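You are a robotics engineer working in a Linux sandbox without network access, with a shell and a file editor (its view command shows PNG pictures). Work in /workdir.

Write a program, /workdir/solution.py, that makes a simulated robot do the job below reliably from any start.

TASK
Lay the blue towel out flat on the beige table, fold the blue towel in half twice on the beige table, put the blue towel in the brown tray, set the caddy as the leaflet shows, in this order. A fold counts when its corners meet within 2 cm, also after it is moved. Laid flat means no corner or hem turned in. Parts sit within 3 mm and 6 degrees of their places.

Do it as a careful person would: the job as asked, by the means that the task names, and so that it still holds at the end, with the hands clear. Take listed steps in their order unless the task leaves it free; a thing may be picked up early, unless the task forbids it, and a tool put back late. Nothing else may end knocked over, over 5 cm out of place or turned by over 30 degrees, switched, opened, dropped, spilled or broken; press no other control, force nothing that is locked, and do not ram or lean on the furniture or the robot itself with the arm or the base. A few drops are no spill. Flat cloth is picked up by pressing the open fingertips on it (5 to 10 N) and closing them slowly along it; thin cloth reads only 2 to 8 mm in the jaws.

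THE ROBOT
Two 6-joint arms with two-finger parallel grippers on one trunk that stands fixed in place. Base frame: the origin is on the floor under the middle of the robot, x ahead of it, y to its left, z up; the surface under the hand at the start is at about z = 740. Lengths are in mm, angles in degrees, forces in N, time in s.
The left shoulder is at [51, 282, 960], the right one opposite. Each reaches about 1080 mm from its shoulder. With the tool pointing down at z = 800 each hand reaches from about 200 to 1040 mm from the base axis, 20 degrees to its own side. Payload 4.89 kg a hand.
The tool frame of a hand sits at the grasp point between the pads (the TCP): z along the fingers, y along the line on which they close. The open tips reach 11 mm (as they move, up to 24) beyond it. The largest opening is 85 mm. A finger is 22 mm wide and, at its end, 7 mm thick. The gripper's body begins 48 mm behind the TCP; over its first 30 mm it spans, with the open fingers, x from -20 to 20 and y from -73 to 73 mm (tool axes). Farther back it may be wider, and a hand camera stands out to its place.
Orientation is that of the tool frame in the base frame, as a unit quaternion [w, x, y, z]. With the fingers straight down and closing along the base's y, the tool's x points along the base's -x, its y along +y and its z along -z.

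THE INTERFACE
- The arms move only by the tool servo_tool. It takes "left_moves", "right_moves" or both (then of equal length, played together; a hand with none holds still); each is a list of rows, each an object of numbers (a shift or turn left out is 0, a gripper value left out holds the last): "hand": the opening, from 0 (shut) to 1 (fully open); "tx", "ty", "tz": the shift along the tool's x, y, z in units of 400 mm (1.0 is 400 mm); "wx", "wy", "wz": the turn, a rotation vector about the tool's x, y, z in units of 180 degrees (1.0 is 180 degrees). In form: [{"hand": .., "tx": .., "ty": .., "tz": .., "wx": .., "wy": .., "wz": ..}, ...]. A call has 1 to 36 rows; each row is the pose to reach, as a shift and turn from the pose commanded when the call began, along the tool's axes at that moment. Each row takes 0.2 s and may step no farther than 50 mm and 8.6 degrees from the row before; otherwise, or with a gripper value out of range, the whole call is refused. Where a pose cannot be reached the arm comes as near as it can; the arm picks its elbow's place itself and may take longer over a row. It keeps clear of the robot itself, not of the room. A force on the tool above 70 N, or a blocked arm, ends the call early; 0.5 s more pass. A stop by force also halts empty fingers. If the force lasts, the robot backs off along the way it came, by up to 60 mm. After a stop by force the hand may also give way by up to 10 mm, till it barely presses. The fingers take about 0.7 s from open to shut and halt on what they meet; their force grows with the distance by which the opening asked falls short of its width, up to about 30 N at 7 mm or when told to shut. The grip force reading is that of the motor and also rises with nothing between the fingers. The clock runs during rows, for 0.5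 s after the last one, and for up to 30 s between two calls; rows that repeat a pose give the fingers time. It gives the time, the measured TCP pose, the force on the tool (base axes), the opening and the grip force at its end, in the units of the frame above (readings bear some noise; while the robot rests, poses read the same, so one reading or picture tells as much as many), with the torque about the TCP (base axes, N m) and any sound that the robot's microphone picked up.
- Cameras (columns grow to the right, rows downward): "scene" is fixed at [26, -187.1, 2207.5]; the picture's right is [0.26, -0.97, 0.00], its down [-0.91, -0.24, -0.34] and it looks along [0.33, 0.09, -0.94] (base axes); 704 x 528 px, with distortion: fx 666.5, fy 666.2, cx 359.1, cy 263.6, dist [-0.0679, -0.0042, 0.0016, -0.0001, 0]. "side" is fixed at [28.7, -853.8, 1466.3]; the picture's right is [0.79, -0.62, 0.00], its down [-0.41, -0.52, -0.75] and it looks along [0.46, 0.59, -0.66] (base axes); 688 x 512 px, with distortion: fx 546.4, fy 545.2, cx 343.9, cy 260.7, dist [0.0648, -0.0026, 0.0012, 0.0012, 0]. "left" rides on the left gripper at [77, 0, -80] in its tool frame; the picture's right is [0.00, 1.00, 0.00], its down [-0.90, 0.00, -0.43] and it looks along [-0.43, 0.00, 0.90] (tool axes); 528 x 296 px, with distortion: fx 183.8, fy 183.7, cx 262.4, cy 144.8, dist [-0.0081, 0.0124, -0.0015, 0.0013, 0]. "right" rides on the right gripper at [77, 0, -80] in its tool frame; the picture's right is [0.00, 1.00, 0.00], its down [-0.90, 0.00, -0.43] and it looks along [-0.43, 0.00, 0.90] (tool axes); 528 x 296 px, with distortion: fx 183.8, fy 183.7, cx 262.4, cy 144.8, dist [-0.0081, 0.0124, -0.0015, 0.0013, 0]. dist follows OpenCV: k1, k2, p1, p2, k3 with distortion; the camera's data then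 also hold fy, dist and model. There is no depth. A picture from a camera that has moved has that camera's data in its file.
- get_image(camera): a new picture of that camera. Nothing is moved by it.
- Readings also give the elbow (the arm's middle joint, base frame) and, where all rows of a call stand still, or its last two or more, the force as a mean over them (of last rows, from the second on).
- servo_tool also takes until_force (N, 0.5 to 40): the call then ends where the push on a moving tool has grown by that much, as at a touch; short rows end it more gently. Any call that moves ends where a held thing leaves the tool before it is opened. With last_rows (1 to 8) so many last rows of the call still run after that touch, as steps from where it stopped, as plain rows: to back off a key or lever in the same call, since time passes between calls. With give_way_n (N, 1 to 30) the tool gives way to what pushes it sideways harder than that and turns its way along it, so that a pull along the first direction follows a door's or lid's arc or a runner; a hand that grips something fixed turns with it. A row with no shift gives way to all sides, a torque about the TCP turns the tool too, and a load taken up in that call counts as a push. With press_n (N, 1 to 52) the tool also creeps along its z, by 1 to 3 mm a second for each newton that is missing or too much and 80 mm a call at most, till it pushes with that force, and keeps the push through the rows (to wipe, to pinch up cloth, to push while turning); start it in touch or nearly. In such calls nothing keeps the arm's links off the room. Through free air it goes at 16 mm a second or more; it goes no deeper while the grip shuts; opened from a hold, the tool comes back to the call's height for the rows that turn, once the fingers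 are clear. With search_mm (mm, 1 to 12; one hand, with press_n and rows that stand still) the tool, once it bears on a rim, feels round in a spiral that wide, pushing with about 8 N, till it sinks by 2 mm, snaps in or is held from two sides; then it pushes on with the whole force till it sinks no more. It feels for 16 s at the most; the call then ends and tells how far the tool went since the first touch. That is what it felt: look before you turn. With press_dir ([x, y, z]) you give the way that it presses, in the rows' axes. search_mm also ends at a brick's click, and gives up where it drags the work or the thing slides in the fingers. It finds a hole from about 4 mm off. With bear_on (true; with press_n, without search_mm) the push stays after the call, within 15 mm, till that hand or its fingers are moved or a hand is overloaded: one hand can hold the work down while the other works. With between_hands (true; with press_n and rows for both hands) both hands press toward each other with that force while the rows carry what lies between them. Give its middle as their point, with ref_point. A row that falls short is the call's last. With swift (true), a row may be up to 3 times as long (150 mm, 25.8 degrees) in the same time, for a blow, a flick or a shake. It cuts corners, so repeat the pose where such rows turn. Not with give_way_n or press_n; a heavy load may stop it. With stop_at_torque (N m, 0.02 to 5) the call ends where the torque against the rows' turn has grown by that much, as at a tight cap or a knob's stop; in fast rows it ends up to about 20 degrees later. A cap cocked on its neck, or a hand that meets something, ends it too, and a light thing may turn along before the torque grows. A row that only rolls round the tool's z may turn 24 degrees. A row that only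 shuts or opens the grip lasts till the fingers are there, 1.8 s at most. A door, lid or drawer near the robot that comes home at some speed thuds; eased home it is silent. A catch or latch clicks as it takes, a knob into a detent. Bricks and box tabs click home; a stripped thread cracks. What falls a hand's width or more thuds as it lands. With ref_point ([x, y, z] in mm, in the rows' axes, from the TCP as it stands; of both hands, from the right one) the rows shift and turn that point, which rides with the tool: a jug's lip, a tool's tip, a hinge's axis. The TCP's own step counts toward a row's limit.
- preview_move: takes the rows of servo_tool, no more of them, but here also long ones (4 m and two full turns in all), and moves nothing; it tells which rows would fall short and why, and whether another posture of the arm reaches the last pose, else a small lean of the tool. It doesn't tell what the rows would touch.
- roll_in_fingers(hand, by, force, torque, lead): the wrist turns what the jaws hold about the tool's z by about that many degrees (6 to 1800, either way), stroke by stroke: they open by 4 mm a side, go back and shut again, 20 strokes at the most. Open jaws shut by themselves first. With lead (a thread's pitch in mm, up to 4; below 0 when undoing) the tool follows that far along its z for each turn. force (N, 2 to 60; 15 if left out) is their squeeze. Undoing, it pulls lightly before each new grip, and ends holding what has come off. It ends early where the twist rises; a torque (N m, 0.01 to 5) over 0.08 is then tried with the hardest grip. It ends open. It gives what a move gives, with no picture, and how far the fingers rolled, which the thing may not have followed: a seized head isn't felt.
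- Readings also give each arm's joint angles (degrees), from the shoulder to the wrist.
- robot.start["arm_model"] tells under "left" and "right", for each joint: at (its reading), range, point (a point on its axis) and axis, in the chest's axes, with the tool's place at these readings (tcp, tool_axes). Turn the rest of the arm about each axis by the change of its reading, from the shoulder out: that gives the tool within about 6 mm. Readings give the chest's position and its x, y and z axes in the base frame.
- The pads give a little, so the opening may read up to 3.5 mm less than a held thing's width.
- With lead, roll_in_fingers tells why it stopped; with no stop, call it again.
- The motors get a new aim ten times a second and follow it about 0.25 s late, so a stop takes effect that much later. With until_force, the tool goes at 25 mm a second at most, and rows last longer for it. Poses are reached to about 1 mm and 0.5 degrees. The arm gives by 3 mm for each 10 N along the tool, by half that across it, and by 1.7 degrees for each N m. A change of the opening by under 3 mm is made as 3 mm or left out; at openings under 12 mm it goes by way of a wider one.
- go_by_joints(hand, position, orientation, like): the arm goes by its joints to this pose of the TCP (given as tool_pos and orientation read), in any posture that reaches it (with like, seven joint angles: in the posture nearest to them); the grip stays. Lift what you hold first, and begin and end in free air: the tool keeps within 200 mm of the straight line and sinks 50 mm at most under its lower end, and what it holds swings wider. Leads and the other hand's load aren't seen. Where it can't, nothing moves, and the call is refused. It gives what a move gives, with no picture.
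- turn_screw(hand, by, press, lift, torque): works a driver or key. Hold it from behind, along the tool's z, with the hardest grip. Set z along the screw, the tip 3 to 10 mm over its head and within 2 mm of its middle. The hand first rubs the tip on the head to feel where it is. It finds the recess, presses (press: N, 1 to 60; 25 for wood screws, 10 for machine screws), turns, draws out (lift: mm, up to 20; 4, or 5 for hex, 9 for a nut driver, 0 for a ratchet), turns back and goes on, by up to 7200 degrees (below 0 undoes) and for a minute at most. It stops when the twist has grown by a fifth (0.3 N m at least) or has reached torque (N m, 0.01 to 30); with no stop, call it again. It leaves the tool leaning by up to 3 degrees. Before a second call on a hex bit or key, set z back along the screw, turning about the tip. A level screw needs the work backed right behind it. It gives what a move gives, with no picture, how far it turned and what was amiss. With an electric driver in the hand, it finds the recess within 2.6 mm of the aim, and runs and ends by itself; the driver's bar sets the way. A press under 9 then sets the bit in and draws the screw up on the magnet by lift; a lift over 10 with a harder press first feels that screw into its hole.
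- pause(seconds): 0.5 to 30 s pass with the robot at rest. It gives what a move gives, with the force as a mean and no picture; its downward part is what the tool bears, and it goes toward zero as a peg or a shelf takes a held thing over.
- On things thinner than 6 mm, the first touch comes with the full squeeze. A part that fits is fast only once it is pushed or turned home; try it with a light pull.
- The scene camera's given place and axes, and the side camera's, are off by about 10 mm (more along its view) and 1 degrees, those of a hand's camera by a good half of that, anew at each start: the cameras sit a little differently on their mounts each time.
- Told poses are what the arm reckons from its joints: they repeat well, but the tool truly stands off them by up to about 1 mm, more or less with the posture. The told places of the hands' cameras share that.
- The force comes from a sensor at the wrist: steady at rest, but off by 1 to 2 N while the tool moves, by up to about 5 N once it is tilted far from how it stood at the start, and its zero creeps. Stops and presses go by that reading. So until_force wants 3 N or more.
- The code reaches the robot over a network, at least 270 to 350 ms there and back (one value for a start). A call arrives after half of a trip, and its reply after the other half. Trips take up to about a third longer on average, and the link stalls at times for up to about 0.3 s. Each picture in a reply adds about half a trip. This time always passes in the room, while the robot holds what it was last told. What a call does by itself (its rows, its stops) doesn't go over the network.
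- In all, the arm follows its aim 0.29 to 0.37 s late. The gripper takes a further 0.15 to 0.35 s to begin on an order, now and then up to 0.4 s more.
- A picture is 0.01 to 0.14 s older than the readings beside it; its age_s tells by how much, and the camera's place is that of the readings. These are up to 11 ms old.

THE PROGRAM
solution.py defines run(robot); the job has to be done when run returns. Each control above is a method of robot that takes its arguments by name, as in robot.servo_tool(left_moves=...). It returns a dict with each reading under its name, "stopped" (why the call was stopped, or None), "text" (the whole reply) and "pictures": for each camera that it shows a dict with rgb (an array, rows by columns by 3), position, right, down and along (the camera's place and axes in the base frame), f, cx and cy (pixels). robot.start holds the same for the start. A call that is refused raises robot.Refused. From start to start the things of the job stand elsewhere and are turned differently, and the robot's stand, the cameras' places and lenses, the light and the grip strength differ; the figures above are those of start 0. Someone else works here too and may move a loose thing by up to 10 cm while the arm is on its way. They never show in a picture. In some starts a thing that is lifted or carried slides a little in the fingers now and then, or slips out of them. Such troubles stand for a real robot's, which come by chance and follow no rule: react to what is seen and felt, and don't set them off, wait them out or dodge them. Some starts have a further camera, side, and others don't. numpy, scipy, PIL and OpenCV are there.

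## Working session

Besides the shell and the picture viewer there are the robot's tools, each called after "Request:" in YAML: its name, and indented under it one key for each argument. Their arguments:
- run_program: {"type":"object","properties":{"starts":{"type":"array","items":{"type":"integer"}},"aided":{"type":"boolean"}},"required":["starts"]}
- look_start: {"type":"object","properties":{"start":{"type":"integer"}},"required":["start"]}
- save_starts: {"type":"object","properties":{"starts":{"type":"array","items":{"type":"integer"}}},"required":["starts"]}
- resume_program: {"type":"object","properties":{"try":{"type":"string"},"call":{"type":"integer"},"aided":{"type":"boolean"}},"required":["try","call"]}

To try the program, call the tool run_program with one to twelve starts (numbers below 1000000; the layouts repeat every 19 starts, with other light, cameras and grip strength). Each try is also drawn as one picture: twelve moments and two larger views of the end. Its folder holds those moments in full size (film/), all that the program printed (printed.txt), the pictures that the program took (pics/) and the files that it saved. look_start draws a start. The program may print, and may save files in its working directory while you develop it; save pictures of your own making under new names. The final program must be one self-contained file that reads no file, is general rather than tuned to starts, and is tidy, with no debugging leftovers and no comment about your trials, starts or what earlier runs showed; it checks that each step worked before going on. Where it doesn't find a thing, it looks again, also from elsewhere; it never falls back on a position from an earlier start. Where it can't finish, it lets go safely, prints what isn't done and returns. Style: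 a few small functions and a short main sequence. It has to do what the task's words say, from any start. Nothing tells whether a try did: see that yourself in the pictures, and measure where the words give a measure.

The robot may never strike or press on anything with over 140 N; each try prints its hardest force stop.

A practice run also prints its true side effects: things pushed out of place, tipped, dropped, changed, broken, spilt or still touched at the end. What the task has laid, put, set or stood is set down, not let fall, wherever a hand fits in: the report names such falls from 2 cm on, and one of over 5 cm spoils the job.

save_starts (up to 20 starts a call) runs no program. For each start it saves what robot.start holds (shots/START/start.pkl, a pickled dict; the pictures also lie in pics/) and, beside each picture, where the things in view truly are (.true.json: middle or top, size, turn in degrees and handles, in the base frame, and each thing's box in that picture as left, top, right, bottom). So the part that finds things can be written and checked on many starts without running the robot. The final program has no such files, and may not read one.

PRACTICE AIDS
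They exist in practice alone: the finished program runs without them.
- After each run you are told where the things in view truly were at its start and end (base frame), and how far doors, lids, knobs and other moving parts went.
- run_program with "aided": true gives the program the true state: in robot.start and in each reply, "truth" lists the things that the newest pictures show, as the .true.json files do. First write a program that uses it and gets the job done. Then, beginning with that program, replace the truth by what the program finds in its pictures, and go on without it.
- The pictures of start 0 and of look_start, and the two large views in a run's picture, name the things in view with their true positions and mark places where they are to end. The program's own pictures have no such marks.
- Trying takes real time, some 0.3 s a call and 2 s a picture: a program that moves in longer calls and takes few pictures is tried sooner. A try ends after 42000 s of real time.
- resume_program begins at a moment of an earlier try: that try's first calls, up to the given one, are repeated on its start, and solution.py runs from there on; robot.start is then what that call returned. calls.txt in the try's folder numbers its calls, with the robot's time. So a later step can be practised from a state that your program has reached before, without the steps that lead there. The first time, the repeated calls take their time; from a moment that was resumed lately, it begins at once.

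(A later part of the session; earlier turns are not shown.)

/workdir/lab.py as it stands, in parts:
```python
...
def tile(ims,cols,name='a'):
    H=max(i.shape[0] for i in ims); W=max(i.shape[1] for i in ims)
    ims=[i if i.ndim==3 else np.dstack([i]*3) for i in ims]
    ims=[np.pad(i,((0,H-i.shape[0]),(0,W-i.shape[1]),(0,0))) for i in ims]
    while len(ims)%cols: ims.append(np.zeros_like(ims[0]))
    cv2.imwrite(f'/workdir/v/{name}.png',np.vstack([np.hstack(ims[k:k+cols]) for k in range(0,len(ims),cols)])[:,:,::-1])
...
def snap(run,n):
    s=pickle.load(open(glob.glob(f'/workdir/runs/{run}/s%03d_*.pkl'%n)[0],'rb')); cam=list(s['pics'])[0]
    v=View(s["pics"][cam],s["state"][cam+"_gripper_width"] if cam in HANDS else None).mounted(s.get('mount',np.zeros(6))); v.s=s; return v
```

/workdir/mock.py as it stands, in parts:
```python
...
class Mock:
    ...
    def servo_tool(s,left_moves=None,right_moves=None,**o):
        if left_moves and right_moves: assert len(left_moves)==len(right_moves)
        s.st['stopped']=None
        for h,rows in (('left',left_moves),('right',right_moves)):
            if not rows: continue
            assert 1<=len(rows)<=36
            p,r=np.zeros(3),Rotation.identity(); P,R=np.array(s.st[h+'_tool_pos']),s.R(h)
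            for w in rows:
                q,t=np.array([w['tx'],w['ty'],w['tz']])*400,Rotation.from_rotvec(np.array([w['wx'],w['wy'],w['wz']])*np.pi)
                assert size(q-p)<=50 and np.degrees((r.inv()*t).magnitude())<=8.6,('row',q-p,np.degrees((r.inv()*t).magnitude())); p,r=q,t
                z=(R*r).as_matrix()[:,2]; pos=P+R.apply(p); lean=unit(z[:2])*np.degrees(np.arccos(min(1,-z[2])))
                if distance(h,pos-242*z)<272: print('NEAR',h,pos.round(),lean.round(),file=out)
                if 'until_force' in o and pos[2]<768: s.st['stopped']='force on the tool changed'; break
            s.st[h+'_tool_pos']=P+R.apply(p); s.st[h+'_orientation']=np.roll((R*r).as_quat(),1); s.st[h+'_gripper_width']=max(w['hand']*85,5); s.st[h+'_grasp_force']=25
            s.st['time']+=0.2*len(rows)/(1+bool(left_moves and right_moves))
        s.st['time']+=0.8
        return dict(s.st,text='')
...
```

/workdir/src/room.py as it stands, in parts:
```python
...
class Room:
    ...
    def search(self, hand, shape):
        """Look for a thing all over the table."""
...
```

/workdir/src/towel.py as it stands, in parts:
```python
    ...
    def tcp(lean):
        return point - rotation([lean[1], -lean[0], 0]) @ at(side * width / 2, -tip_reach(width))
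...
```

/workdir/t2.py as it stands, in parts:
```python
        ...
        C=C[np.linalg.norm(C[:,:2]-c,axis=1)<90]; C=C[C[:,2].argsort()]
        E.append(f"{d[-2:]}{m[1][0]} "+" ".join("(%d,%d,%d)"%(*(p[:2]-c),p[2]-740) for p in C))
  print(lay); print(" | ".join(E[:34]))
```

Request:
run_program:
  starts: [57,58,59,60,61,62,64,65,67,68,69,75]
  aided: true

```text
start 57: the program ran to its end; ended at 903 s after 440 calls; force stops 0; side effects: none; picture: runs/028_start57/film.png
truly, at the start (base frame, mm): blue towel middle [503.0, -109.0, 762.0], its own corners [[437.0, -120.0, 743.0], [548.0, -200.0, 743.0], [568.0, 41.0, 744.0], [404.0, -145.0, 783.0]], 31% lying open; beige table top [628.0, -150.0, 740.0], turned -90.0 degrees; brown tray top [468.0, -530.0, 745.0], turned -90.0 degrees; tooth mug middle [431.0, -7.0, 784.0], turned 96.0 degrees; bud jar middle [414.0, 354.0, 775.0], turned 113.0 degrees; jar lid middle [450.0, 200.0, 754.0], turned -87.0 degrees; guest soap dish middle [356.0, 152.0, 751.0], turned 64.0 degrees; pink guest soap middle [462.0, 82.0, 752.0], turned 23.0 degrees; basin caddy middle [588.0, 215.0, 749.0], turned -90.0 degrees; towel tray middle [468.0, -530.0, 757.0], turned -90.0 degrees; leaflet middle [817.0, 160.0, 873.0], turned -77.0 degrees
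truly, at the end (base frame, mm): blue towel middle [374.0, -198.0, 751.0], its own corners [[406.0, -80.0, 743.0], [440.0, 8.0, 750.0], [381.0, -417.0, 757.0], [397.0, -417.0, 770.0]], 43% lying open; beige table top [628.0, -150.0, 740.0], turned -90.0 degrees; brown tray top [468.0, -530.0, 745.0], turned -90.0 degrees; tooth mug middle [371.0, 258.0, 784.0], turned 96.0 degrees; bud jar middle [414.0, 352.0, 775.0], turned 113.0 degrees; jar lid middle [450.0, 200.0, 754.0], turned -87.0 degrees; guest soap dish middle [521.0, 402.0, 751.0], turned 64.0 degrees; pink guest soap middle [370.0, 434.0, 752.0], turned 25.0 degrees; towel tray middle [468.0, -530.0, 757.0], turned -90.0 degrees; basin caddy middle [588.0, 215.0, 749.0], turned -90.0 degrees

start 58: the program ran to its end; ended at 912 s after 435 calls; force stops 0; side effects: none; picture: runs/028_start58/film.png
truly, at the start (base frame, mm): blue towel middle [851.0, -32.0, 761.0], its own corners [[789.0, -24.0, 743.0], [881.0, -112.0, 743.0], [951.0, 96.0, 743.0], [730.0, -13.0, 760.0]], 27% lying open; beige table top [928.0, -50.0, 740.0], turned -90.0 degrees; brown tray top [768.0, -430.0, 745.0], turned -90.0 degrees; tooth mug middle [769.0, 162.0, 784.0], turned -75.0 degrees; bud jar middle [770.0, 352.0, 775.0], turned -1.0 degrees; jar lid middle [672.0, 353.0, 754.0], turned 171.0 degrees; guest soap dish middle [666.0, 241.0, 751.0], turned 75.0 degrees; pink guest soap middle [779.0, 494.0, 752.0], turned -74.0 degrees
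truly, at the end (base frame, mm): blue towel middle [851.0, -32.0, 761.0], its own corners [[789.0, -24.0, 743.0], [881.0, -112.0, 743.0], [951.0, 96.0, 743.0], [730.0, -13.0, 760.0]], 27% lying open; beige table top [928.0, -50.0, 740.0], turned -90.0 degrees; brown tray top [768.0, -430.0, 745.0], turned -90.0 degrees; tooth mug middle [676.0, 453.0, 784.0], turned -71.0 degrees; bud jar middle [770.0, 352.0, 775.0], turned -1.0 degrees; jar lid middle [672.0, 353.0, 754.0], turned 171.0 degrees; guest soap dish middle [620.0, 402.0, 751.0], turned 75.0 degrees; pink guest soap middle [779.0, 494.0, 752.0], turned -74.0 degrees

start 59: the program ran to its end; ended at 964 s after 454 calls; force stops 0; side effects: none; picture: runs/028_start59/film.png
truly, at the start (base frame, mm): blue towel middle [470.0, -170.0, 760.0], its own corners [[411.0, -188.0, 743.0], [537.0, -235.0, 744.0], [552.0, -14.0, 744.0], [353.0, -191.0, 755.0]], 30% lying open; beige table top [628.0, -200.0, 740.0], turned -90.0 degrees; brown tray top [468.0, -580.0, 745.0], turned -90.0 degrees; tooth mug middle [517.0, 373.0, 784.0], turned -138.0 degrees; bud jar middle [463.0, 97.0, 775.0], turned 116.0 degrees; jar lid middle [332.0, 220.0, 754.0], turned 31.0 degrees; guest soap dish middle [326.0, 21.0, 751.0], turned -2.0 degrees; pink guest soap middle [435.0, 204.0, 752.0], turned -176.0 degrees; basin caddy middle [588.0, 165.0, 749.0], turned -90.0 degrees; towel tray middle [468.0, -580.0, 757.0], turned -90.0 degrees; leaflet middle [832.0, -107.0, 873.0], turned -89.0 degrees
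truly, at the end (base frame, mm): blue towel middle [448.0, -178.0, 748.0], its own corners [[365.0, -420.0, 748.0], [614.0, -304.0, 743.0], [371.0, 57.0, 763.0], [426.0, -85.0, 743.0]], 55% lying open; beige table top [628.0, -200.0, 740.0], turned -90.0 degrees; brown tray top [468.0, -580.0, 745.0], turned -90.0 degrees; tooth mug middle [517.0, 373.0, 784.0], turned -138.0 degrees; bud jar middle [444.0, 318.0, 775.0], turned 118.0 degrees; jar lid middle [332.0, 220.0, 754.0], turned 31.0 degrees; guest soap dish middle [350.0, 302.0, 751.0], turned -1.0 degrees; pink guest soap middle [435.0, 204.0, 752.0], turned -176.0 degrees; towel tray middle [468.0, -580.0, 757.0], turned -90.0 degrees; basin caddy middle [588.0, 165.0, 749.0], turned -90.0 degrees

start 60: the program ran to its end; ended at 938 s after 433 calls; force stops 0; side effects: none; picture: runs/028_start60/film.png
truly, at the start (base frame, mm): blue towel middle [665.0, -229.0, 761.0], its own corners [[612.0, -257.0, 743.0], [730.0, -254.0, 743.0], [680.0, -64.0, 744.0], [566.0, -289.0, 768.0]], 28% lying open; beige table top [778.0, -200.0, 740.0], turned -90.0 degrees; brown tray top [618.0, -580.0, 745.0], turned -90.0 degrees; tooth mug middle [625.0, 18.0, 784.0], turned -13.0 degrees; bud jar middle [624.0, 215.0, 775.0], turned 88.0 degrees; jar lid middle [434.0, 284.0, 754.0], turned 33.0 degrees; guest soap dish middle [522.0, 97.0, 751.0], turned 150.0 degrees; pink guest soap middle [563.0, 371.0, 752.0], turned 179.0 degrees; basin caddy middle [738.0, 165.0, 749.0], turned -90.0 degrees; towel tray middle [618.0, -580.0, 757.0], turned -90.0 degrees
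truly, at the end (base frame, mm): blue towel middle [608.0, -198.0, 744.0], its own corners [[514.0, 35.0, 743.0], [707.0, 22.0, 756.0], [737.0, -414.0, 743.0], [468.0, -412.0, 757.0]], 91% lying open; beige table top [778.0, -200.0, 740.0], turned -90.0 degrees; brown tray top [618.0, -580.0, 745.0], turned -90.0 degrees; tooth mug middle [524.0, 218.0, 784.0], turned -13.0 degrees; bud jar middle [624.0, 215.0, 775.0], turned 88.0 degrees; jar lid middle [434.0, 284.0, 754.0], turned 33.0 degrees; guest soap dish middle [659.0, 357.0, 751.0], turned 150.0 degrees; pink guest soap middle [563.0, 371.0, 752.0], turned 179.0 degrees; basin caddy middle [738.0, 165.0, 749.0], turned -90.0 degrees; leaflet middle [978.0, -15.0, 873.0], turned -93.0 degrees; towel tray middle [618.0, -580.0, 757.0], turned -90.0 degrees

start 61: the program ran to its end; ended at 925 s after 452 calls; force stops 0; side effects: none; picture: runs/028_start61/film.png
truly, at the start (base frame, mm): blue towel middle [581.0, 264.0, 761.0], its own corners [[536.0, 234.0, 743.0], [657.0, 224.0, 743.0], [618.0, 438.0, 744.0], [477.0, 231.0, 759.0]], 30% lying open; beige table top [678.0, 300.0, 740.0], turned -90.0 degrees; brown tray top [518.0, -80.0, 745.0], turned -90.0 degrees; tooth mug middle [533.0, 773.0, 784.0], turned 172.0 degrees; bud jar middle [510.0, 664.0, 775.0], turned -164.0 degrees; jar lid middle [407.0, 509.0, 754.0], turned -88.0 degrees; guest soap dish middle [388.0, 605.0, 751.0], turned -89.0 degrees; pink guest soap middle [431.0, 784.0, 752.0], turned 49.0 degrees; towel tray middle [518.0, -80.0, 757.0], turned -90.0 degrees; basin caddy middle [638.0, 665.0, 749.0], turned -90.0 degrees
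truly, at the end (base frame, mm): blue towel middle [438.0, 394.0, 757.0], its own corners [[382.0, 489.0, 745.0], [379.0, 489.0, 764.0], [384.0, 453.0, 743.0], [385.0, 461.0, 743.0]], 24% lying open; beige table top [678.0, 300.0, 740.0], turned -90.0 degrees; brown tray top [518.0, -80.0, 745.0], turned -90.0 degrees; tooth mug middle [533.0, 773.0, 784.0], turned 172.0 degrees; bud jar middle [401.0, 687.0, 775.0], turned -163.0 degrees; jar lid middle [503.0, 656.0, 754.0], turned -88.0 degrees; guest soap dish middle [478.0, 876.0, 751.0], turned -89.0 degrees; pink guest soap middle [431.0, 784.0, 752.0], turned 49.0 degrees; basin caddy middle [638.0, 665.0, 749.0], turned -90.0 degrees; towel tray middle [518.0, -80.0, 757.0], turned -90.0 degrees; leaflet middle [847.0, 518.0, 873.0], turned -89.0 degrees

start 62: the program ran to its end; ended at 1075 s after 522 calls; force stops 0; side effects: none; picture: runs/028_start62/film.png
truly, at the start (base frame, mm): blue towel middle [747.0, -122.0, 761.0], its own corners [[688.0, -149.0, 743.0], [821.0, -169.0, 743.0], [768.0, 47.0, 744.0], [667.0, -187.0, 762.0]], 30% lying open; beige table top [878.0, -100.0, 740.0], turned -90.0 degrees; brown tray top [718.0, -480.0, 745.0], turned -90.0 degrees; tooth mug middle [646.0, 451.0, 784.0], turned -36.0 degrees; bud jar middle [802.0, 433.0, 775.0], turned -83.0 degrees; jar lid middle [621.0, 244.0, 754.0], turned 17.0 degrees; guest soap dish middle [680.0, 83.0, 751.0], turned 149.0 degrees; pink guest soap middle [732.0, 226.0, 752.0], turned -6.0 degrees; basin caddy middle [838.0, 265.0, 749.0], turned -90.0 degrees; towel tray middle [718.0, -480.0, 757.0], turned -90.0 degrees
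truly, at the end (base frame, mm): blue towel middle [650.0, -172.0, 754.0], its own corners [[584.0, -279.0, 743.0], [585.0, -270.0, 750.0], [592.0, -207.0, 745.0], [593.0, -216.0, 743.0]], 26% lying open; beige table top [878.0, -100.0, 740.0], turned -90.0 degrees; brown tray top [718.0, -480.0, 745.0], turned -90.0 degrees; tooth mug middle [646.0, 451.0, 784.0], turned -36.0 degrees; bud jar middle [802.0, 433.0, 775.0], turned -83.0 degrees; jar lid middle [624.0, 339.0, 754.0], turned 18.0 degrees; guest soap dish middle [710.0, 390.0, 751.0], turned 149.0 degrees; pink guest soap middle [579.0, 269.0, 752.0], turned -6.0 degrees; towel tray middle [718.0, -480.0, 757.0], turned -90.0 degrees

start 64: the program ran to its end; ended at 55 s after 35 calls; force stops 0; side effects: none; picture: runs/028_start64/film.png
truly, at the start (base frame, mm): blue towel middle [754.0, -72.0, 762.0], its own corners [[685.0, -58.0, 743.0], [785.0, -153.0, 744.0], [846.0, 44.0, 743.0], [643.0, -48.0, 761.0]], 27% lying open; beige table top [828.0, -50.0, 740.0], turned -90.0 degrees; brown tray top [668.0, -430.0, 745.0], turned -90.0 degrees; tooth mug middle [680.0, 301.0, 784.0], turned -88.0 degrees; bud jar middle [676.0, 424.0, 775.0], turned 100.0 degrees; jar lid middle [574.0, 450.0, 754.0], turned -107.0 degrees; guest soap dish middle [558.0, 64.0, 751.0], turned -135.0 degrees; pink guest soap middle [681.0, 197.0, 752.0], turned 24.0 degrees; basin caddy middle [788.0, 315.0, 749.0], turned -90.0 degrees; towel tray middle [668.0, -430.0, 757.0], turned -90.0 degrees
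truly, at the end (base frame, mm): blue towel middle [754.0, -72.0, 762.0], its own corners [[685.0, -58.0, 743.0], [785.0, -153.0, 744.0], [846.0, 44.0, 743.0], [643.0, -48.0, 761.0]], 27% lying open; beige table top [828.0, -50.0, 740.0], turned -90.0 degrees; brown tray top [668.0, -430.0, 745.0], turned -90.0 degrees; tooth mug middle [680.0, 301.0, 784.0], turned -88.0 degrees; bud jar middle [676.0, 424.0, 775.0], turned 100.0 degrees; jar lid middle [574.0, 450.0, 754.0], turned -107.0 degrees; guest soap dish middle [558.0, 64.0, 751.0], turned -135.0 degrees; pink guest soap middle [681.0, 197.0, 752.0], turned 24.0 degrees; towel tray middle [668.0, -430.0, 757.0], turned -90.0 degrees; basin caddy middle [788.0, 315.0, 749.0], turned -90.0 degrees

start 65: the program ran to its end; ended at 996 s after 501 calls; force stops 0; side effects: none; picture: runs/028_start65/film.png
truly, at the start (base frame, mm): blue towel middle [515.0, -273.0, 764.0], its own corners [[449.0, -251.0, 743.0], [538.0, -364.0, 748.0], [625.0, -196.0, 743.0], [408.0, -203.0, 743.0]], 24% lying open; beige table top [578.0, -300.0, 740.0], turned -90.0 degrees; brown tray top [418.0, -680.0, 745.0], turned -90.0 degrees; tooth mug middle [427.0, 100.0, 784.0], turned -172.0 degrees; bud jar middle [343.0, 38.0, 775.0], turned -153.0 degrees; jar lid middle [306.0, 190.0, 754.0], turned 161.0 degrees; guest soap dish middle [472.0, 269.0, 751.0], turned -172.0 degrees; pink guest soap middle [395.0, -56.0, 752.0], turned 84.0 degrees; basin caddy middle [538.0, 65.0, 749.0], turned -90.0 degrees; leaflet middle [724.0, -150.0, 873.0], turned -86.0 degrees; towel tray middle [418.0, -680.0, 757.0], turned -90.0 degrees
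truly, at the end (base frame, mm): blue towel middle [339.0, -378.0, 756.0], its own corners [[320.0, -460.0, 743.0], [329.0, -469.0, 743.0], [335.0, -495.0, 746.0], [348.0, -484.0, 761.0]], 25% lying open; beige table top [578.0, -300.0, 740.0], turned -90.0 degrees; brown tray top [418.0, -680.0, 745.0], turned -90.0 degrees; tooth mug middle [427.0, 100.0, 784.0], turned -172.0 degrees; bud jar middle [369.0, 265.0, 775.0], turned -153.0 degrees; jar lid middle [306.0, 190.0, 754.0], turned 161.0 degrees; guest soap dish middle [472.0, 269.0, 751.0], turned -172.0 degrees; pink guest soap middle [330.0, 69.0, 752.0], turned 84.0 degrees; towel tray middle [418.0, -680.0, 757.0], turned -90.0 degrees; basin caddy middle [538.0, 65.0, 749.0], turned -90.0 degrees

start 67: the program ran to its end; ended at 947 s after 466 calls; force stops 0; side effects: none; picture: runs/028_start67/film.png
truly, at the start (base frame, mm): blue towel middle [538.0, -129.0, 763.0], its own corners [[468.0, -106.0, 743.0], [558.0, -212.0, 743.0], [668.0, -65.0, 743.0], [437.0, -50.0, 751.0]], 25% lying open; beige table top [678.0, -100.0, 740.0], turned -90.0 degrees; brown tray top [518.0, -480.0, 745.0], turned -90.0 degrees; tooth mug middle [534.0, 100.0, 784.0], turned 86.0 degrees; bud jar middle [352.0, 281.0, 775.0], turned 167.0 degrees; jar lid middle [527.0, 320.0, 754.0], turned -74.0 degrees; guest soap dish middle [511.0, 427.0, 751.0], turned -64.0 degrees; pink guest soap middle [411.0, 189.0, 752.0], turned -180.0 degrees; basin caddy middle [638.0, 265.0, 749.0], turned -90.0 degrees; towel tray middle [518.0, -480.0, 757.0], turned -90.0 degrees; leaflet middle [862.0, 64.0, 873.0], turned -81.0 degrees
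truly, at the end (base frame, mm): blue towel middle [504.0, -85.0, 744.0], its own corners [[354.0, -300.0, 743.0], [625.0, -318.0, 746.0], [595.0, 121.0, 743.0], [396.0, 153.0, 743.0]], 94% lying open; beige table top [678.0, -100.0, 740.0], turned -90.0 degrees; brown tray top [518.0, -480.0, 745.0], turned -90.0 degrees; tooth mug middle [410.0, 365.0, 784.0], turned 86.0 degrees; bud jar middle [352.0, 281.0, 775.0], turned 167.0 degrees; jar lid middle [527.0, 320.0, 754.0], turned -74.0 degrees; guest soap dish middle [511.0, 427.0, 751.0], turned -64.0 degrees; pink guest soap middle [400.0, 475.0, 752.0], turned 180.0 degrees; basin caddy middle [638.0, 265.0, 749.0], turned -90.0 degrees; leaflet middle [862.0, 64.0, 873.0], turned -81.0 degrees; towel tray middle [518.0, -480.0, 757.0], turned -90.0 degrees

start 68: the program ran to its end; ended at 979 s after 491 calls; force stops 0; side effects: none; picture: runs/028_start68/film.png
truly, at the start (base frame, mm): blue towel middle [556.0, -44.0, 765.0], its own corners [[485.0, -49.0, 743.0], [601.0, -134.0, 743.0], [621.0, 85.0, 744.0], [434.0, -46.0, 756.0]], 25% lying open; beige table top [728.0, -50.0, 740.0], turned -90.0 degrees; brown tray top [568.0, -430.0, 745.0], turned -90.0 degrees; tooth mug middle [533.0, 99.0, 784.0], turned -64.0 degrees; bud jar middle [418.0, 99.0, 775.0], turned 18.0 degrees; jar lid middle [539.0, 318.0, 754.0], turned -129.0 degrees; guest soap dish middle [489.0, 486.0, 751.0], turned 122.0 degrees; pink guest soap middle [629.0, 160.0, 752.0], turned -88.0 degrees; basin caddy middle [688.0, 315.0, 749.0], turned -90.0 degrees; leaflet middle [904.0, 52.0, 873.0], turned -92.0 degrees
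truly, at the end (base frame, mm): blue towel middle [496.0, -111.0, 754.0], its own corners [[421.0, -180.0, 743.0], [433.0, -220.0, 746.0], [420.0, -207.0, 755.0], [420.0, -203.0, 764.0]], 26% lying open; beige table top [728.0, -50.0, 740.0], turned -90.0 degrees; brown tray top [568.0, -430.0, 745.0], turned -90.0 degrees; tooth mug middle [444.0, 342.0, 784.0], turned -64.0 degrees; bud jar middle [559.0, 418.0, 775.0], turned 18.0 degrees; jar lid middle [539.0, 318.0, 754.0], turned -129.0 degrees; guest soap dish middle [489.0, 486.0, 751.0], turned 122.0 degrees; pink guest soap middle [640.0, 533.0, 752.0], turned -88.0 degrees; towel tray middle [568.0, -430.0, 757.0], turned -90.0 degrees; basin caddy middle [688.0, 315.0, 749.0], turned -90.0 degrees

start 69: the program ran to its end; ended at 1039 s after 532 calls; force stops 0; side effects: none; picture: runs/028_start69/film.png
truly, at the start (base frame, mm): blue towel middle [754.0, -186.0, 763.0], its own corners [[695.0, -188.0, 743.0], [800.0, -259.0, 744.0], [835.0, -60.0, 743.0], [643.0, -213.0, 759.0]], 27% lying open; beige table top [928.0, -150.0, 740.0], turned -90.0 degrees; brown tray top [768.0, -530.0, 745.0], turned -90.0 degrees; tooth mug middle [731.0, 210.0, 784.0], turned -166.0 degrees; bud jar middle [666.0, 361.0, 775.0], turned -157.0 degrees; jar lid middle [757.0, 322.0, 754.0], turned -36.0 degrees; guest soap dish middle [625.0, 260.0, 751.0], turned -112.0 degrees; pink guest soap middle [728.0, 39.0, 752.0], turned 32.0 degrees; towel tray middle [768.0, -530.0, 757.0], turned -90.0 degrees
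truly, at the end (base frame, mm): blue towel middle [691.0, -211.0, 757.0], its own corners [[631.0, -299.0, 754.0], [624.0, -306.0, 743.0], [633.0, -289.0, 743.0], [632.0, -237.0, 743.0]], 22% lying open; beige table top [928.0, -150.0, 740.0], turned -90.0 degrees; brown tray top [768.0, -530.0, 745.0], turned -90.0 degrees; tooth mug middle [814.0, 409.0, 784.0], turned -166.0 degrees; bud jar middle [666.0, 361.0, 775.0], turned -157.0 degrees; jar lid middle [757.0, 322.0, 754.0], turned -36.0 degrees; guest soap dish middle [625.0, 260.0, 751.0], turned -112.0 degrees; pink guest soap middle [739.0, 223.0, 752.0], turned 32.0 degrees; towel tray middle [768.0, -530.0, 757.0], turned -90.0 degrees

start 75: the program ran to its end; ended at 919 s after 462 calls; force stops 0; side effects: none; picture: runs/028_start75/film.png
truly, at the start (base frame, mm): blue towel middle [504.0, 22.0, 761.0], its own corners [[444.0, 12.0, 743.0], [552.0, -61.0, 743.0], [575.0, 168.0, 744.0], [406.0, -4.0, 756.0]], 30% lying open; beige table top [628.0, 50.0, 740.0], turned -90.0 degrees; brown tray top [468.0, -330.0, 745.0], turned -90.0 degrees; tooth mug middle [462.0, 420.0, 784.0], turned -44.0 degrees; bud jar middle [324.0, 329.0, 775.0], turned -124.0 degrees; jar lid middle [395.0, 539.0, 754.0], turned 143.0 degrees; guest soap dish middle [470.0, 238.0, 751.0], turned 109.0 degrees; pink guest soap middle [351.0, 443.0, 752.0], turned -129.0 degrees; basin caddy middle [588.0, 415.0, 749.0], turned -90.0 degrees; leaflet middle [808.0, 148.0, 873.0], turned -91.0 degrees; towel tray middle [468.0, -330.0, 757.0], turned -90.0 degrees
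truly, at the end (base frame, mm): blue towel middle [452.0, 47.0, 743.0], its own corners [[314.0, 269.0, 743.0], [584.0, 274.0, 743.0], [587.0, -179.0, 743.0], [317.0, -174.0, 743.0]], 100% lying open; beige table top [628.0, 50.0, 740.0], turned -90.0 degrees; brown tray top [468.0, -330.0, 745.0], turned -90.0 degrees; tooth mug middle [486.0, 590.0, 784.0], turned -44.0 degrees; bud jar middle [460.0, 439.0, 775.0], turned -124.0 degrees; jar lid middle [395.0, 539.0, 754.0], turned 143.0 degrees; guest soap dish middle [345.0, 626.0, 751.0], turned 110.0 degrees; pink guest soap middle [351.0, 443.0, 752.0], turned -129.0 degrees; towel tray middle [468.0, -330.0, 757.0], turned -90.0 degrees; basin caddy middle [588.0, 415.0, 749.0], turned -90.0 degrees
```

```bash
cd /workdir; cat > su.py <<'EOF'
import sys,glob,re,numpy as np
def C(l): return np.array(re.findall(r'\((-?\d+),(-?\d+),(-?\d+)\)',l),float)
def spread(c):
    D=np.linalg.norm(c[:,None,:2]-c[:,:2],axis=-1)
    if D.max()<110: return '<<%d>>'%D.max()
    p=np.sort(D[np.triu_indices(4,1)])[:2]
    return '<%d,%d>'%tuple(p) if p.max()<60 else ''
for d in sorted(glob.glob('runs/'+sys.argv[1])):
    o=[]
    for l in open(d+'/log.txt'):
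        w=l.split()
        if not w: continue
        if w[0]=='ROUND': o.append('\n  R'+w[1][2:]+':')
        elif w[0]=='FLAT?': o.append('[%s]'%re.search(r'\] (\d\.\d\d)',l)[1])
        elif w[0]=='TIP': o.append('peel' if 'peel' in l else 'tip')
        elif w[0]=='TRAILING': o.append('tr'+w[-1].split('.')[0])
        elif w[0]=='taut': o.append('T'+w[1])
        elif w[0]=='TAUT': o.append('x%s'%w[1]+'/'.join('%d'%float(x) for x in re.findall(r': (-?[\d.]+)',l)))
        elif w[0]=='LAYERS' and len(C(l))==4 and (w[1]!='2' or w[2]=='right'): o.append(spread(C(l)))
        elif w[0]=='CARRY' and len(w[1])==1: o.append(w[1])
        elif w[0]=='TROUBLE': o.append('!'+'_'.join(w[2:6])+'!')
        elif w[0] in('STOWED','CRASH','GATE','DONE','PARTS'): o.append(' '.join(w[:3]))
    print(d.split('/')[-1][4:],' '.join(o))
EOF
python3 su.py '028*'
```

```text
start57 
  R153: [0.31] tip tr265 T527 [0.54] T386 [1.01] x1-14/-8 x1-7/-7 x1-6/-7 <18,22> x20 <<18>> D <<95>> 
  R477: [0.23] peel tr272 T471 [0.62] T424 [1.02] x13/1 <8,17> x20 <<10>> C <<13>> F <<32>> B <<36>> 
  R847: [0.24] peel tr161
start58 
  R120: !towel_is_not_in! !towel_is_not_in! !towel_is_not_in! !towel_is_not_in! !towel_is_not_in! !towel_is_not_in! !towel_is_not_in! !towel_is_not_in! !towel_is_not_in! !towel_is_not_in! !towel_is_not_in! !towel_is_not_in! !towel_is_not_in! !towel_is_not_in! !towel_is_not_in! !towel_is_not_in! !towel_is_not_in! !towel_is_not_in! !towel_is_not_in! !towel_is_not_in! !towel_could_not_be! 
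  R507: !towel_is_not_in! !towel_is_not_in! !towel_is_not_in! !towel_is_not_in! !towel_is_not_in! !towel_is_not_in! !towel_is_not_in! !towel_is_not_in! !towel_is_not_in! !towel_is_not_in! !towel_is_not_in! !towel_is_not_in! !towel_is_not_in! !towel_is_not_in! !towel_is_not_in! !towel_is_not_in! !towel_is_not_in! !towel_is_not_in! !towel_is_not_in! !towel_is_not_in! !towel_could_not_be! 
  R893: !towel_is_not_in!
start59 
  R115: [0.31] tip tr264 T455 [0.59] T453 [0.45] tip tr221 T456 [0.67] T398 [1.02] x10/3 <16,17> x20 <<17>> F <<54>> 
  R534: [0.24] peel tr265 T537 [0.55] T401 [0.99] x1-11/0 x1-3/0 <2,14> x20 <<12>> E <<18>> D <<70>> 
  R884: [0.22] peel tr296 T535
start60 
  R115: [0.28] tip tr259 T517 [0.44] T403 [1.02] x11/3 <9,10> x20 <<10>> C <<10>> A <<15>> F <<80>> 
  R453: [0.26] peel tr297 T535 [0.52] T386 [1.01] T402 [1.01] T403 [1.00] tip tr257 !towel_slipped_out_of! [0.52] tip tr194 [0.52] tip tr243 T524 [0.55] T393
start61 
  R136: [0.30] tip tr149 [0.34] tip tr181 [0.42] tip tr266 T524 [0.55] T396 [1.01] x1-1/2 <12,17> x20 <<19>> E <<18>> A <8,13> 
  R517: [0.25] peel trNone [0.38] tip trNone [0.28] tip tr133 [0.42] tip tr278 T513 [0.61] T413 [1.00] x10/4 <9,13> x20 <<11>> F <<36>> 
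  R924:
start62 
  R153: [0.30] tip tr287 T529 [0.51] T401 [0.55] tip tr252 T506 [0.36] tip tr264 T475 [0.68] tip tr251 T514 [0.53] T411 [1.03] x1-6/6 x11/7 x11/7 <3,8> x20 <<14>> C <<82>> 
  R719: [0.23] peel tr294 T518 [0.54] T386 [0.98] T413 [1.02] x10/3 <8,10> x20 <<14>> D <<17>> F <<72>> 
  R1075:
start64 !right_camera's_views_of!
start65 
  R114: [0.26] tip tr225 T498 [0.48] T373 [0.44] tip tr243 !towel_slipped_out_of! [0.44] tip tr304 T524 [0.45] T390 [1.00] x10/4 <12,13> x20 <<12>> C <<10>> D <<87>> 
  R610: [0.24] peel tr305 T508 [0.47] T399 [0.99] x1-17/2 x1-16/3 x1-14/3 <11,31> x20 <<23>> A <<22>> F <<33>> E <<38>> 
  R995:
start67 
  R111: [0.25] tip tr185 [0.45] tip tr284 T512 [0.55] T426 [0.90] T411 [1.02] x11/2 <7,14> x20 <<17>> E <<56>> 
  R474: [0.26] peel tr279 T514 [0.62] T395 [1.02] x15/3 x15/3 x14/3 <8,11> x20 <<11>> E <<31>> F <<35>> C !towel_shows_no_corner! 
  R835: [0.22] peel tr251 T467 [0.65] T410
start68 
  R150: [0.26] tip tr242 T489 [0.48] T376 [0.92] T364 [0.93] T380 [1.01] x1-4/4 <7,14> x20 <<22>> C <<15>> A <<16>> B <<27>> E !towel_shows_no_corner! 
  R660: [0.21] peel tr293 T530 [0.46] T400 [1.02] x1-8/3 x10/4 <10,15> x20 <<14>> A <<33>> C <<41>> 
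  R978:
start69 
  R112: [0.28] tip tr263 T516 [0.52] T391 [1.02] x12/3 <9,12> x20 <<9>> B <<19>> C <<76>> 
  R416: [0.24] peel tr286 T524 [0.55] T390 [1.02] x12/0 <8,16> x20 <<13>> C <<34>> F <<59>> 
  R726: [0.20] peel tr251 T482 [0.65] T375 [0.93] T407 [1.03] x12/4 <10,17> x20 <<14>> D <<69>> 
  R1038:
start75 
  R153: [0.30] tip tr55 [0.39] tip tr277 T524 [0.62] T392 [0.93] T385 [0.98] x11/4 <6,7> x20 <<11>> C <<89>> 
  R530: [0.23] peel tr222 T391 [0.98] x14/4 <13,19> x20 <<18>> F <<53>> 
  R739: [0.26] peel tr293 T521 [0.53] T351 [1.00] T414
```

```bash
cd /workdir
cat > ca.py <<'EOF'
# carry tests: layers (bottom first) relative to the top layer, in (inward, aside, z)
import sys,glob,re,numpy as np
def C(l): return np.array(re.findall(r'\((-?\d+),(-?\d+),(-?\d+)\)',l),float)
rows=[]
for d in sorted(glob.glob('runs/'+sys.argv[1])):
    cur=None; order=None
    for l in open(d+'/log.txt'):
        w=l.split()
        if not w: continue
        if w[0]=='ROUND': order=None
        if w[0]=='CARRY' and len(w[1])==1 and w[1]!='T':
            F=np.array(eval(re.search(r'in (\[\[.*?\]\])',l)[1])); c=C(l)
            if order is None:
                o=np.argsort(c[:,2]); order=o
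            cur=[w[1],d[-2:]]; rows.append(cur); f=lambda c,ref=None:' '.join('%d,%d,%d'%(*(F@(p[:2]-c[order[3],:2])),p[2]-740) for p in c[order[:3]])+' z%d'%(c[order[3],2]-740)
            cur.append(f(c))
        elif cur and w[0]=='shut': cur.append('w'+re.search(r'w (\S+)',l)[1])
        elif cur and w[0]=='hung': cur.append('w'+re.search(r'w (\S+)',l)[1]); tcp=np.array(re.search(r'\[(.*?)\]',l)[1].split(','),float)
        elif cur and w[0]=='PEEK' and w[2]=='hung' and len(C(l)): cur.append('hung dz '+','.join('%d'%(p[2]-tcp[2]) for p in C(l)[order]))
        elif cur and w[0]=='CARRIED': cur.append('-> '+f(C(l))); cur=None
for r in sorted(rows): print(' | '.join(r))
EOF
python3 ca.py '028*'
```

```text
A | 60 | -3,2,3 -6,2,9 -10,0,18 z21 | w11.6 | w11.6 | hung dz -21,-2,17,12 | -> -7,-8,3 -14,4,10 -8,2,19 z22
A | 61 | 2,-16,3 -5,-8,7 -12,-12,12 z20 | w8.5 | w8.2 | hung dz -196,-27,2,9 | -> 155,-61,19 -13,4,3 -16,-1,10 z18
A | 65 | 0,-23,3 -11,-20,6 -3,-22,15 z28 | w10.4 | w10.0 | hung dz -12,-11,15,18 | -> 0,-20,3 -16,-16,5 -1,-21,14 z22
A | 68 | -13,4,3 -11,0,9 -14,-6,15 z27 | w12.5 | w11.5 | hung dz -21,-12,16,8 | -> 0,-6,3 -13,1,5 -13,-2,19 z28
A | 68 | -3,0,3 -9,6,13 -1,-5,17 z28 | w8.8 | w8.8 | hung dz -16,1,10,12 | -> -13,3,3 -27,18,12 -4,-1,14 z24
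B | 57 | 31,4,3 25,5,7 15,-2,7 z20 | w18.5 | w17.9 | hung dz -50,-13,-21,-11 | -> 36,0,3 29,0,3 1,-1,5 z15
B | 68 | 1,-5,3 -14,0,5 -12,-4,19 z28 | w12.8 | w12.5 | hung dz -27,-25,5,23 | -> -1,-19,3 -17,2,7 -10,-3,15 z27
B | 69 | 3,-3,3 -3,-1,9 -5,-7,14 z24 | w11.2 | w10.9 | hung dz -25,-9,-2,27 | -> 6,-10,3 -7,1,7 -7,-2,12 z24
C | 57 | 0,-1,3 -7,2,14 0,-5,18 z23 | w17.9 | w17.9 | hung dz -60,-53,-36,-23 | -> -3,2,3 -7,5,16 1,-4,17 z23
C | 60 | 0,1,3 -6,2,10 -10,-1,18 z22 | w17.7 | w17.7 | hung dz -50,-45,-38,-25 | -> -3,2,3 -6,2,9 -10,0,18 z21
C | 62 | -9,1,2 -11,1,8 -13,1,14 z26 | w18.5 | w18.0 | hung dz -62,-53,-41,-18 | -> 70,-1,3 -8,8,3 -10,9,8 z18
C | 65 | 4,-4,3 -5,-3,8 -8,-4,13 z27 | w16.8 | w16.8 | hung dz -53,-44,-42,-19 | -> 6,0,3 1,-1,8 -4,-1,14 z27
C | 67 | 29,-3,9 35,0,3 16,1,3 z24 | w23.2 | w23.2 | hung dz -22,-37,-47,-31 | -> 26,0,12 35,7,7 36,9,2 z3
C | 68 | -10,-8,3 -16,-7,9 -19,-12,17 z27 | w16.8 | w16.3 | hung dz -63,-50,-40,-23 | -> -13,4,3 -11,0,9 -14,-6,15 z27
C | 68 | -13,2,3 -28,16,12 -4,-1,14 z24 | w16.8 | w16.8 | hung dz -74,-54,-27,-14 | -> 22,0,3 -15,13,6 -3,0,15 z24
C | 69 | 3,-8,3 -4,-12,9 0,-6,17 z23 | w17.3 | w17.3 | hung dz -65,-62,-43,-38 | -> 34,0,3 20,0,5 10,-6,5 z11
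C | 69 | 6,-11,3 -7,2,7 -7,-1,12 z24 | w17.3 | w17.3 | hung dz -75,-60,-49,-29 | -> 65,-11,3 -7,6,3 -9,2,8 z14
C | 75 | -9,1,6 -11,3,11 -11,1,17 z24 | w18.0 | w18.0 | hung dz -57,-48,-35,-17 | -> 76,-15,3 -9,8,3 -8,5,8 z16
D | 57 | -1,12,3 -8,-5,8 -9,-1,13 z23 | w18.7 | w18.7 | hung dz -61,-49,-41,-23 | -> 84,-8,3 -2,0,3 -9,4,7 z15
D | 59 | 3,-11,5 -6,-16,11 -8,-14,21 z23 | w18.5 | w18.5 | hung dz -69,-57,-45,-31 | -> 59,-7,3 -8,-18,3 -7,-16,11 z14
D | 62 | -3,5,3 -12,7,8 -9,-5,12 z20 | w16.5 | w16.5 | hung dz -58,-51,-37,-23 | -> -3,12,3 -7,15,8 -11,0,10 z18
D | 65 | 5,0,3 1,-1,8 -3,-1,14 z27 | w19.2 | w19.2 | hung dz -49,-43,-38,-23 | -> 87,-5,3 74,-7,3 53,-5,3 z12
D | 69 | 1,-11,3 -11,-4,12 -12,-6,18 z28 | w17.3 | w16.7 | hung dz -69,-60,-44,-25 | -> 61,0,3 10,1,3 -7,-6,3 z14
E | 59 | -8,-8,5 -7,-8,11 -10,-6,22 z27 | w18.8 | w18.8 | hung dz -71,-57,-49,-34 | -> 1,-12,5 -9,-15,11 -10,-13,21 z23
E | 61 | 4,-6,3 -8,-5,7 -14,-7,12 z20 | w15.6 | w15.6 | hung dz -71,-57,-55,-34 | -> 1,-16,3 -6,-8,7 -13,-12,12 z20
E | 65 | 27,-20,3 18,-18,5 3,-16,20 z29 | w21.2 | w20.7 | hung dz -49,-55,-29,9 | -> 30,-21,3 19,-14,3 -7,-15,6 z21
E | 67 | -2,1,3 -15,6,5 -13,-3,15 z25 | w18.0 | w18.0 | hung dz -75,-56,-53,-44 | -> 39,34,3 -7,9,3 -8,5,9 z26
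E | 67 | -3,0,5 -8,4,10 -11,1,16 z21 | w18.5 | w18.5 | hung dz -72,-48,-43,-36 | -> 22,-2,4 -5,5,3 -8,4,8 z17
E | 68 | 0,-19,3 -17,0,7 -10,-5,15 z27 | w18.4 | w17.9 | hung dz -68,-48,-45,-30 | -> 18,-15,3 -13,-4,8 -8,-8,14 z22
F | 57 | -4,1,3 -8,4,16 2,-3,17 z23 | w20.8 | w20.8 | hung dz -59,-47,-32,-27 | -> 31,3,3 25,4,7 15,-2,7 z20
F | 59 | 5,-16,3 -8,-9,8 -5,-8,15 z33 | w15.5 | w15.5 | hung dz -47,-55,-38,-31 | -> 51,-14,3 32,0,3 34,-7,7 z17
F | 60 | -7,-9,3 -15,4,10 -9,2,19 z22 | w13.6 | w13.6 | hung dz -63,-51,-34,-20 | -> 64,-13,2 -13,10,3 -11,8,10 z15
F | 61 | 5,2,3 -3,7,7 -5,-1,11 z18 | w17.3 | w16.7 | hung dz -35,-36,-26,-21 | -> 36,3,3 28,5,3 0,2,5 z24
F | 62 | -3,11,3 -8,14,8 -12,0,10 z18 | w18.5 | w18.5 | hung dz -52,-49,-42,-24 | -> 63,10,5 54,10,3 -9,-1,3 z10
F | 65 | 1,-19,3 -15,-17,5 0,-21,14 z22 | w13.9 | w13.6 | hung dz -38,-42,-15,-23 | -> 23,-22,3 15,-19,5 0,-16,20 z29
F | 67 | 22,-1,4 -6,5,3 -8,3,8 z17 | w20.8 | w20.5 | hung dz -24,-40,-35,-22 | -> 28,-4,9 35,-1,3 16,1,3 z24
F | 69 | 33,1,3 20,0,5 11,-5,5 z11 | w22.8 | w22.8 | hung dz -34,-34,-41,-52 | -> 59,-5,20 52,-15,3 40,-10,3 z3
F | 75 | 2,0,3 -14,9,5 -9,4,8 z26 | w16.0 | w16.0 | hung dz -47,-47,-42,-24 | -> 51,0,5 50,15,3 19,8,3 z18
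```

```bash
cd /workdir; cat > cb.py <<'EOF'
# per carry test: true corners relative to the TCP at each peek (way, aside, height above table or dz), and a picture strip
import sys,re
from lab import *
def C(l): return np.array(re.findall(r'\((-?\d+),(-?\d+),(-?\d+)\)',l),float)
ims=[]; want=sys.argv[2]; n=0; skip=int(sys.argv[3]); take=int(sys.argv[4])
for d in sorted(glob.glob('runs/'+sys.argv[1])):
    cur=None; order=None; run=d.split('/')[-1]
    for l in open(d+'/log.txt'):
        w=l.split()
        if not w: continue
        if w[0]=='ROUND': order=None
        if w[0]=='CARRY' and len(w[1])==1 and w[1]!='T':
            F=np.array(eval(re.search(r'in (\[\[.*?\]\])',l)[1]))*[[-1],[1]]
            if order is None: order=np.argsort(C(l)[:,2])
            cur=w[1] in want
            if cur:
                n+=1; cur=skip<n<=skip+take
                if cur: print(w[1],d[-2:])
        elif cur and (w[0]=='PEEK' or w[0]=='LOOK' and w[2]=='layercorners'):
            try: v=snap(run,int(w[1]))
            except IndexError: ims.append(np.zeros((200,360,3),np.uint8)); continue
            if w[0]=='PEEK':
                tcp=np.array(v.s['state'][w[3]+'_tool_pos'])
                if w[2]!='opened': print('  ',w[2],'z%d'%(tcp[2]-740),' '.join('(%d,%d,%d)'%(*(F@(p-tcp)[:2]),p[2]-(740 if w[2]!='hung' else tcp[2])) for p in C(l)[order]))
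            else: cur=None
            im=v.rgb[20:240,84:444] if w[0]=='PEEK' else v.rgb[:220,84:444]
            im=np.clip(im*(200./np.percentile(im,90)),0,255).astype(np.uint8).copy(); cv2.putText(im,d[-2:]+' '+w[2],(2,12),0,0.5,(255,255,0),1); ims.append(im)
tile(ims,5)
EOF
python3 cb.py '028*' C 0 5
```

```text
C 57
   shut z49 (29,-50,3) (37,-45,12) (32,-49,16) (40,-35,26)
   hung z270 (14,-53,-60) (28,-47,-53) (32,-48,-36) (40,-35,-23)
   low z52 (25,-50,3) (31,-49,9) (32,-49,16) (40,-36,28)
C 60
   shut z49 (27,-54,5) (31,-53,9) (38,-55,14) (33,-50,24)
   hung z270 (24,-55,-50) (31,-53,-45) (39,-54,-38) (36,-49,-25)
   low z51 (25,-55,5) (29,-54,10) (37,-56,16) (33,-50,26)
C 62
   shut z48 (26,-51,3) (30,-52,8) (35,-50,11) (33,-48,30)
   hung z270 (10,-52,-62) (20,-54,-53) (26,-55,-41) (33,-49,-18)
   low z52 (-6,-51,2) (25,-53,3) (25,-55,10) (33,-49,33)
C 65
   shut z48 (20,-56,3) (29,-54,8) (35,-52,10) (43,-29,36)
   hung z269 (9,-54,-53) (25,-54,-44) (31,-54,-42) (43,-32,-19)
   low z52 (20,-53,3) (26,-54,9) (31,-53,11) (43,-31,36)
C 67
   shut z46 (2,-41,25) (1,-33,11) (3,-30,3) (27,-38,16)
   hung z270 (1,-41,-22) (1,-33,-37) (3,-32,-47) (26,-38,-31)
   low z52 (2,-41,30) (1,-33,16) (3,-32,5) (27,-38,21)Traceback (most recent call last):
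  File "/workdir/cb.py", line 24, in <module>
    if w[2]!='opened': print('  ',w[2],'z%d'%(tcp[2]-740),' '.join('(%d,%d,%d)'%(*(F@(p-tcp)[:2]),p[2]-(740 if w[2]!='hung' else tcp[2])) for p in C(l)[order]))
                                                          ~~~~~~~~^^^^^^^^^^^^^^^^^^^^^^^^^^^^^^^^^^^^^^^^^^^^^^^^^^^^^^^^^^^^^^^^^^^^^^^^^^^^^^^^^^^^^^^^^^^^^
  File "/workdir/cb.py", line 24, in <genexpr>
    if w[2]!='opened': print('  ',w[2],'z%d'%(tcp[2]-740),' '.join('(%d,%d,%d)'%(*(F@(p-tcp)[:2]),p[2]-(740 if w[2]!='hung' else tcp[2])) for p in C(l)[order]))
                                                                   ~~~~~~~~~~~~^~~~~~~~~~~~~~~~~~~~~~~~~~~~~~~~~~~~~~~~~~~~~~~~~~~~~~~~~~
TypeError: %d format: a real number is required, not numpy.ndarray
```

View /workdir/v/a.png

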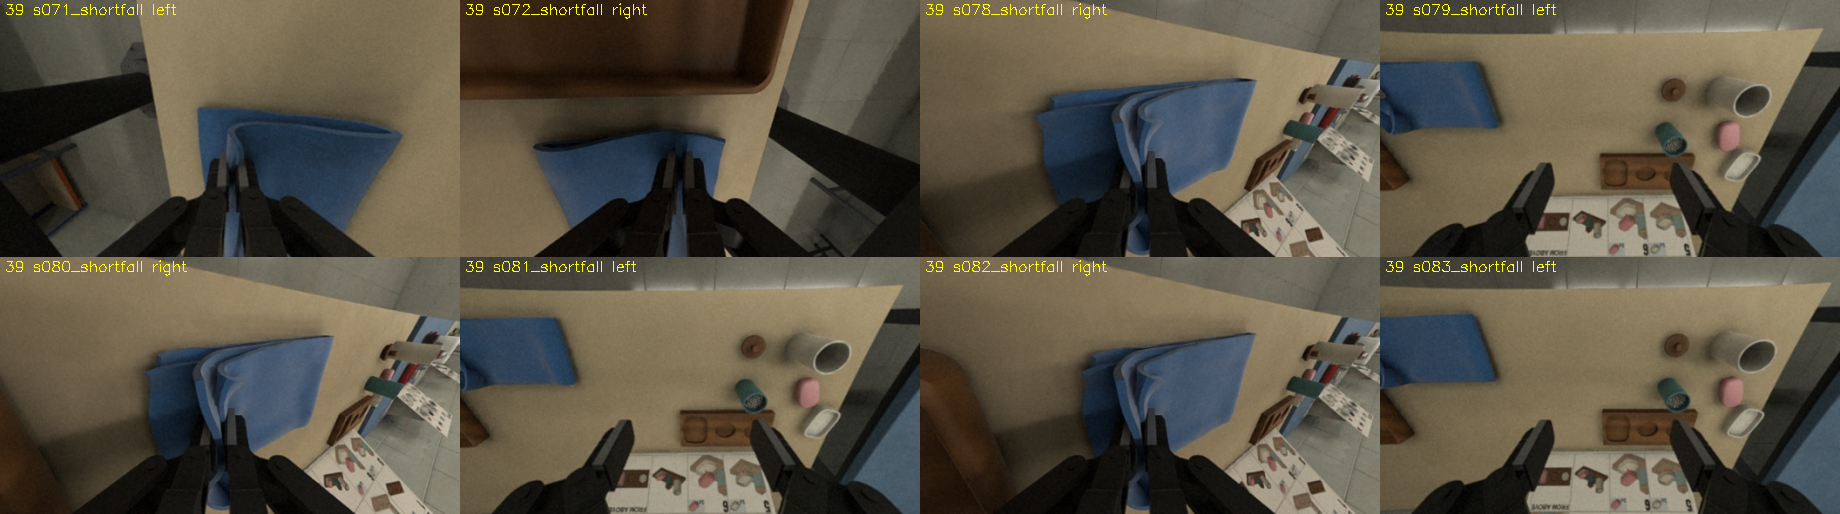

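```bash
cd /workdir; sed -i "s/        if w\[0\]=='ROUND': order=None/        if w[0]=='ROUND': order=None\n        if w[0]=='TROUBLE': cur=None/" cb.py; python3 cb.py '028*' C 5 5; python3 cb.py '028*' D 0 5 | grep -v shut; python3 cb.py '028*' C 0 4 >/dev/null
```

```text
C 68
   shut z49 (27,-55,3) (32,-54,7) (39,-56,15) (34,-34,29)
   hung z270 (13,-56,-63) (20,-57,-50) (35,-59,-40) (33,-37,-23)
   low z51 (32,-50,3) (28,-56,8) (34,-59,15) (34,-36,30)
C 68
   shut z47 (40,-52,3) (37,-37,9) (32,-51,22) (31,-48,33)
   hung z268 (18,-58,-74) (28,-39,-54) (31,-52,-27) (32,-48,-14)
   low z51 (0,-56,3) (25,-43,5) (30,-53,25) (31,-48,37)
C 69
   shut z48 (34,-52,3) (38,-41,8) (40,-44,14) (32,-39,21)
   hung z270 (6,-51,-75) (24,-41,-60) (32,-46,-49) (31,-39,-29)
   low z52 (-9,-49,3) (34,-41,3) (35,-45,8) (31,-39,23)
C 69
   shut z49 (34,-48,3) (41,-51,8) (36,-43,14) (38,-34,18)
   hung z269 (17,-53,-65) (28,-52,-62) (30,-45,-43) (35,-36,-38)
   low z52 (27,-48,3) (39,-46,5) (33,-45,13) (37,-34,16)
C 75
   shut z50 (21,-55,5) (26,-53,9) (26,-54,18) (31,-47,34)
   hung z270 (16,-54,-57) (25,-53,-48) (23,-56,-35) (31,-47,-17)
   low z52 (1,-55,3) (27,-52,7) (23,-55,17) (30,-47,35)
D 57
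   hung z270 (10,-44,-61) (26,-58,-49) (32,-53,-41) (35,-44,-23)
   low z52 (-2,-45,2) (31,-57,6) (34,-53,11) (35,-44,29)
D 59
   hung z270 (12,-43,-69) (14,-54,-57) (29,-49,-45) (25,-30,-31)
   low z51 (0,-39,3) (24,-54,3) (27,-51,11) (24,-29,20)
D 62
   hung z268 (21,-48,-58) (30,-44,-51) (39,-53,-37) (33,-46,-23)
   low z52 (29,-46,3) (34,-43,6) (36,-55,13) (32,-47,28)
D 65
   hung z269 (0,-54,-49) (13,-57,-43) (23,-53,-38) (41,-38,-23)
   low z52 (1,-53,3) (13,-56,9) (23,-54,14) (42,-37,29)
D 69
   hung z270 (5,-57,-69) (21,-54,-60) (40,-50,-44) (40,-37,-25)
   low z50 (-2,-49,3) (36,-49,5) (43,-49,11) (38,-40,25)
```

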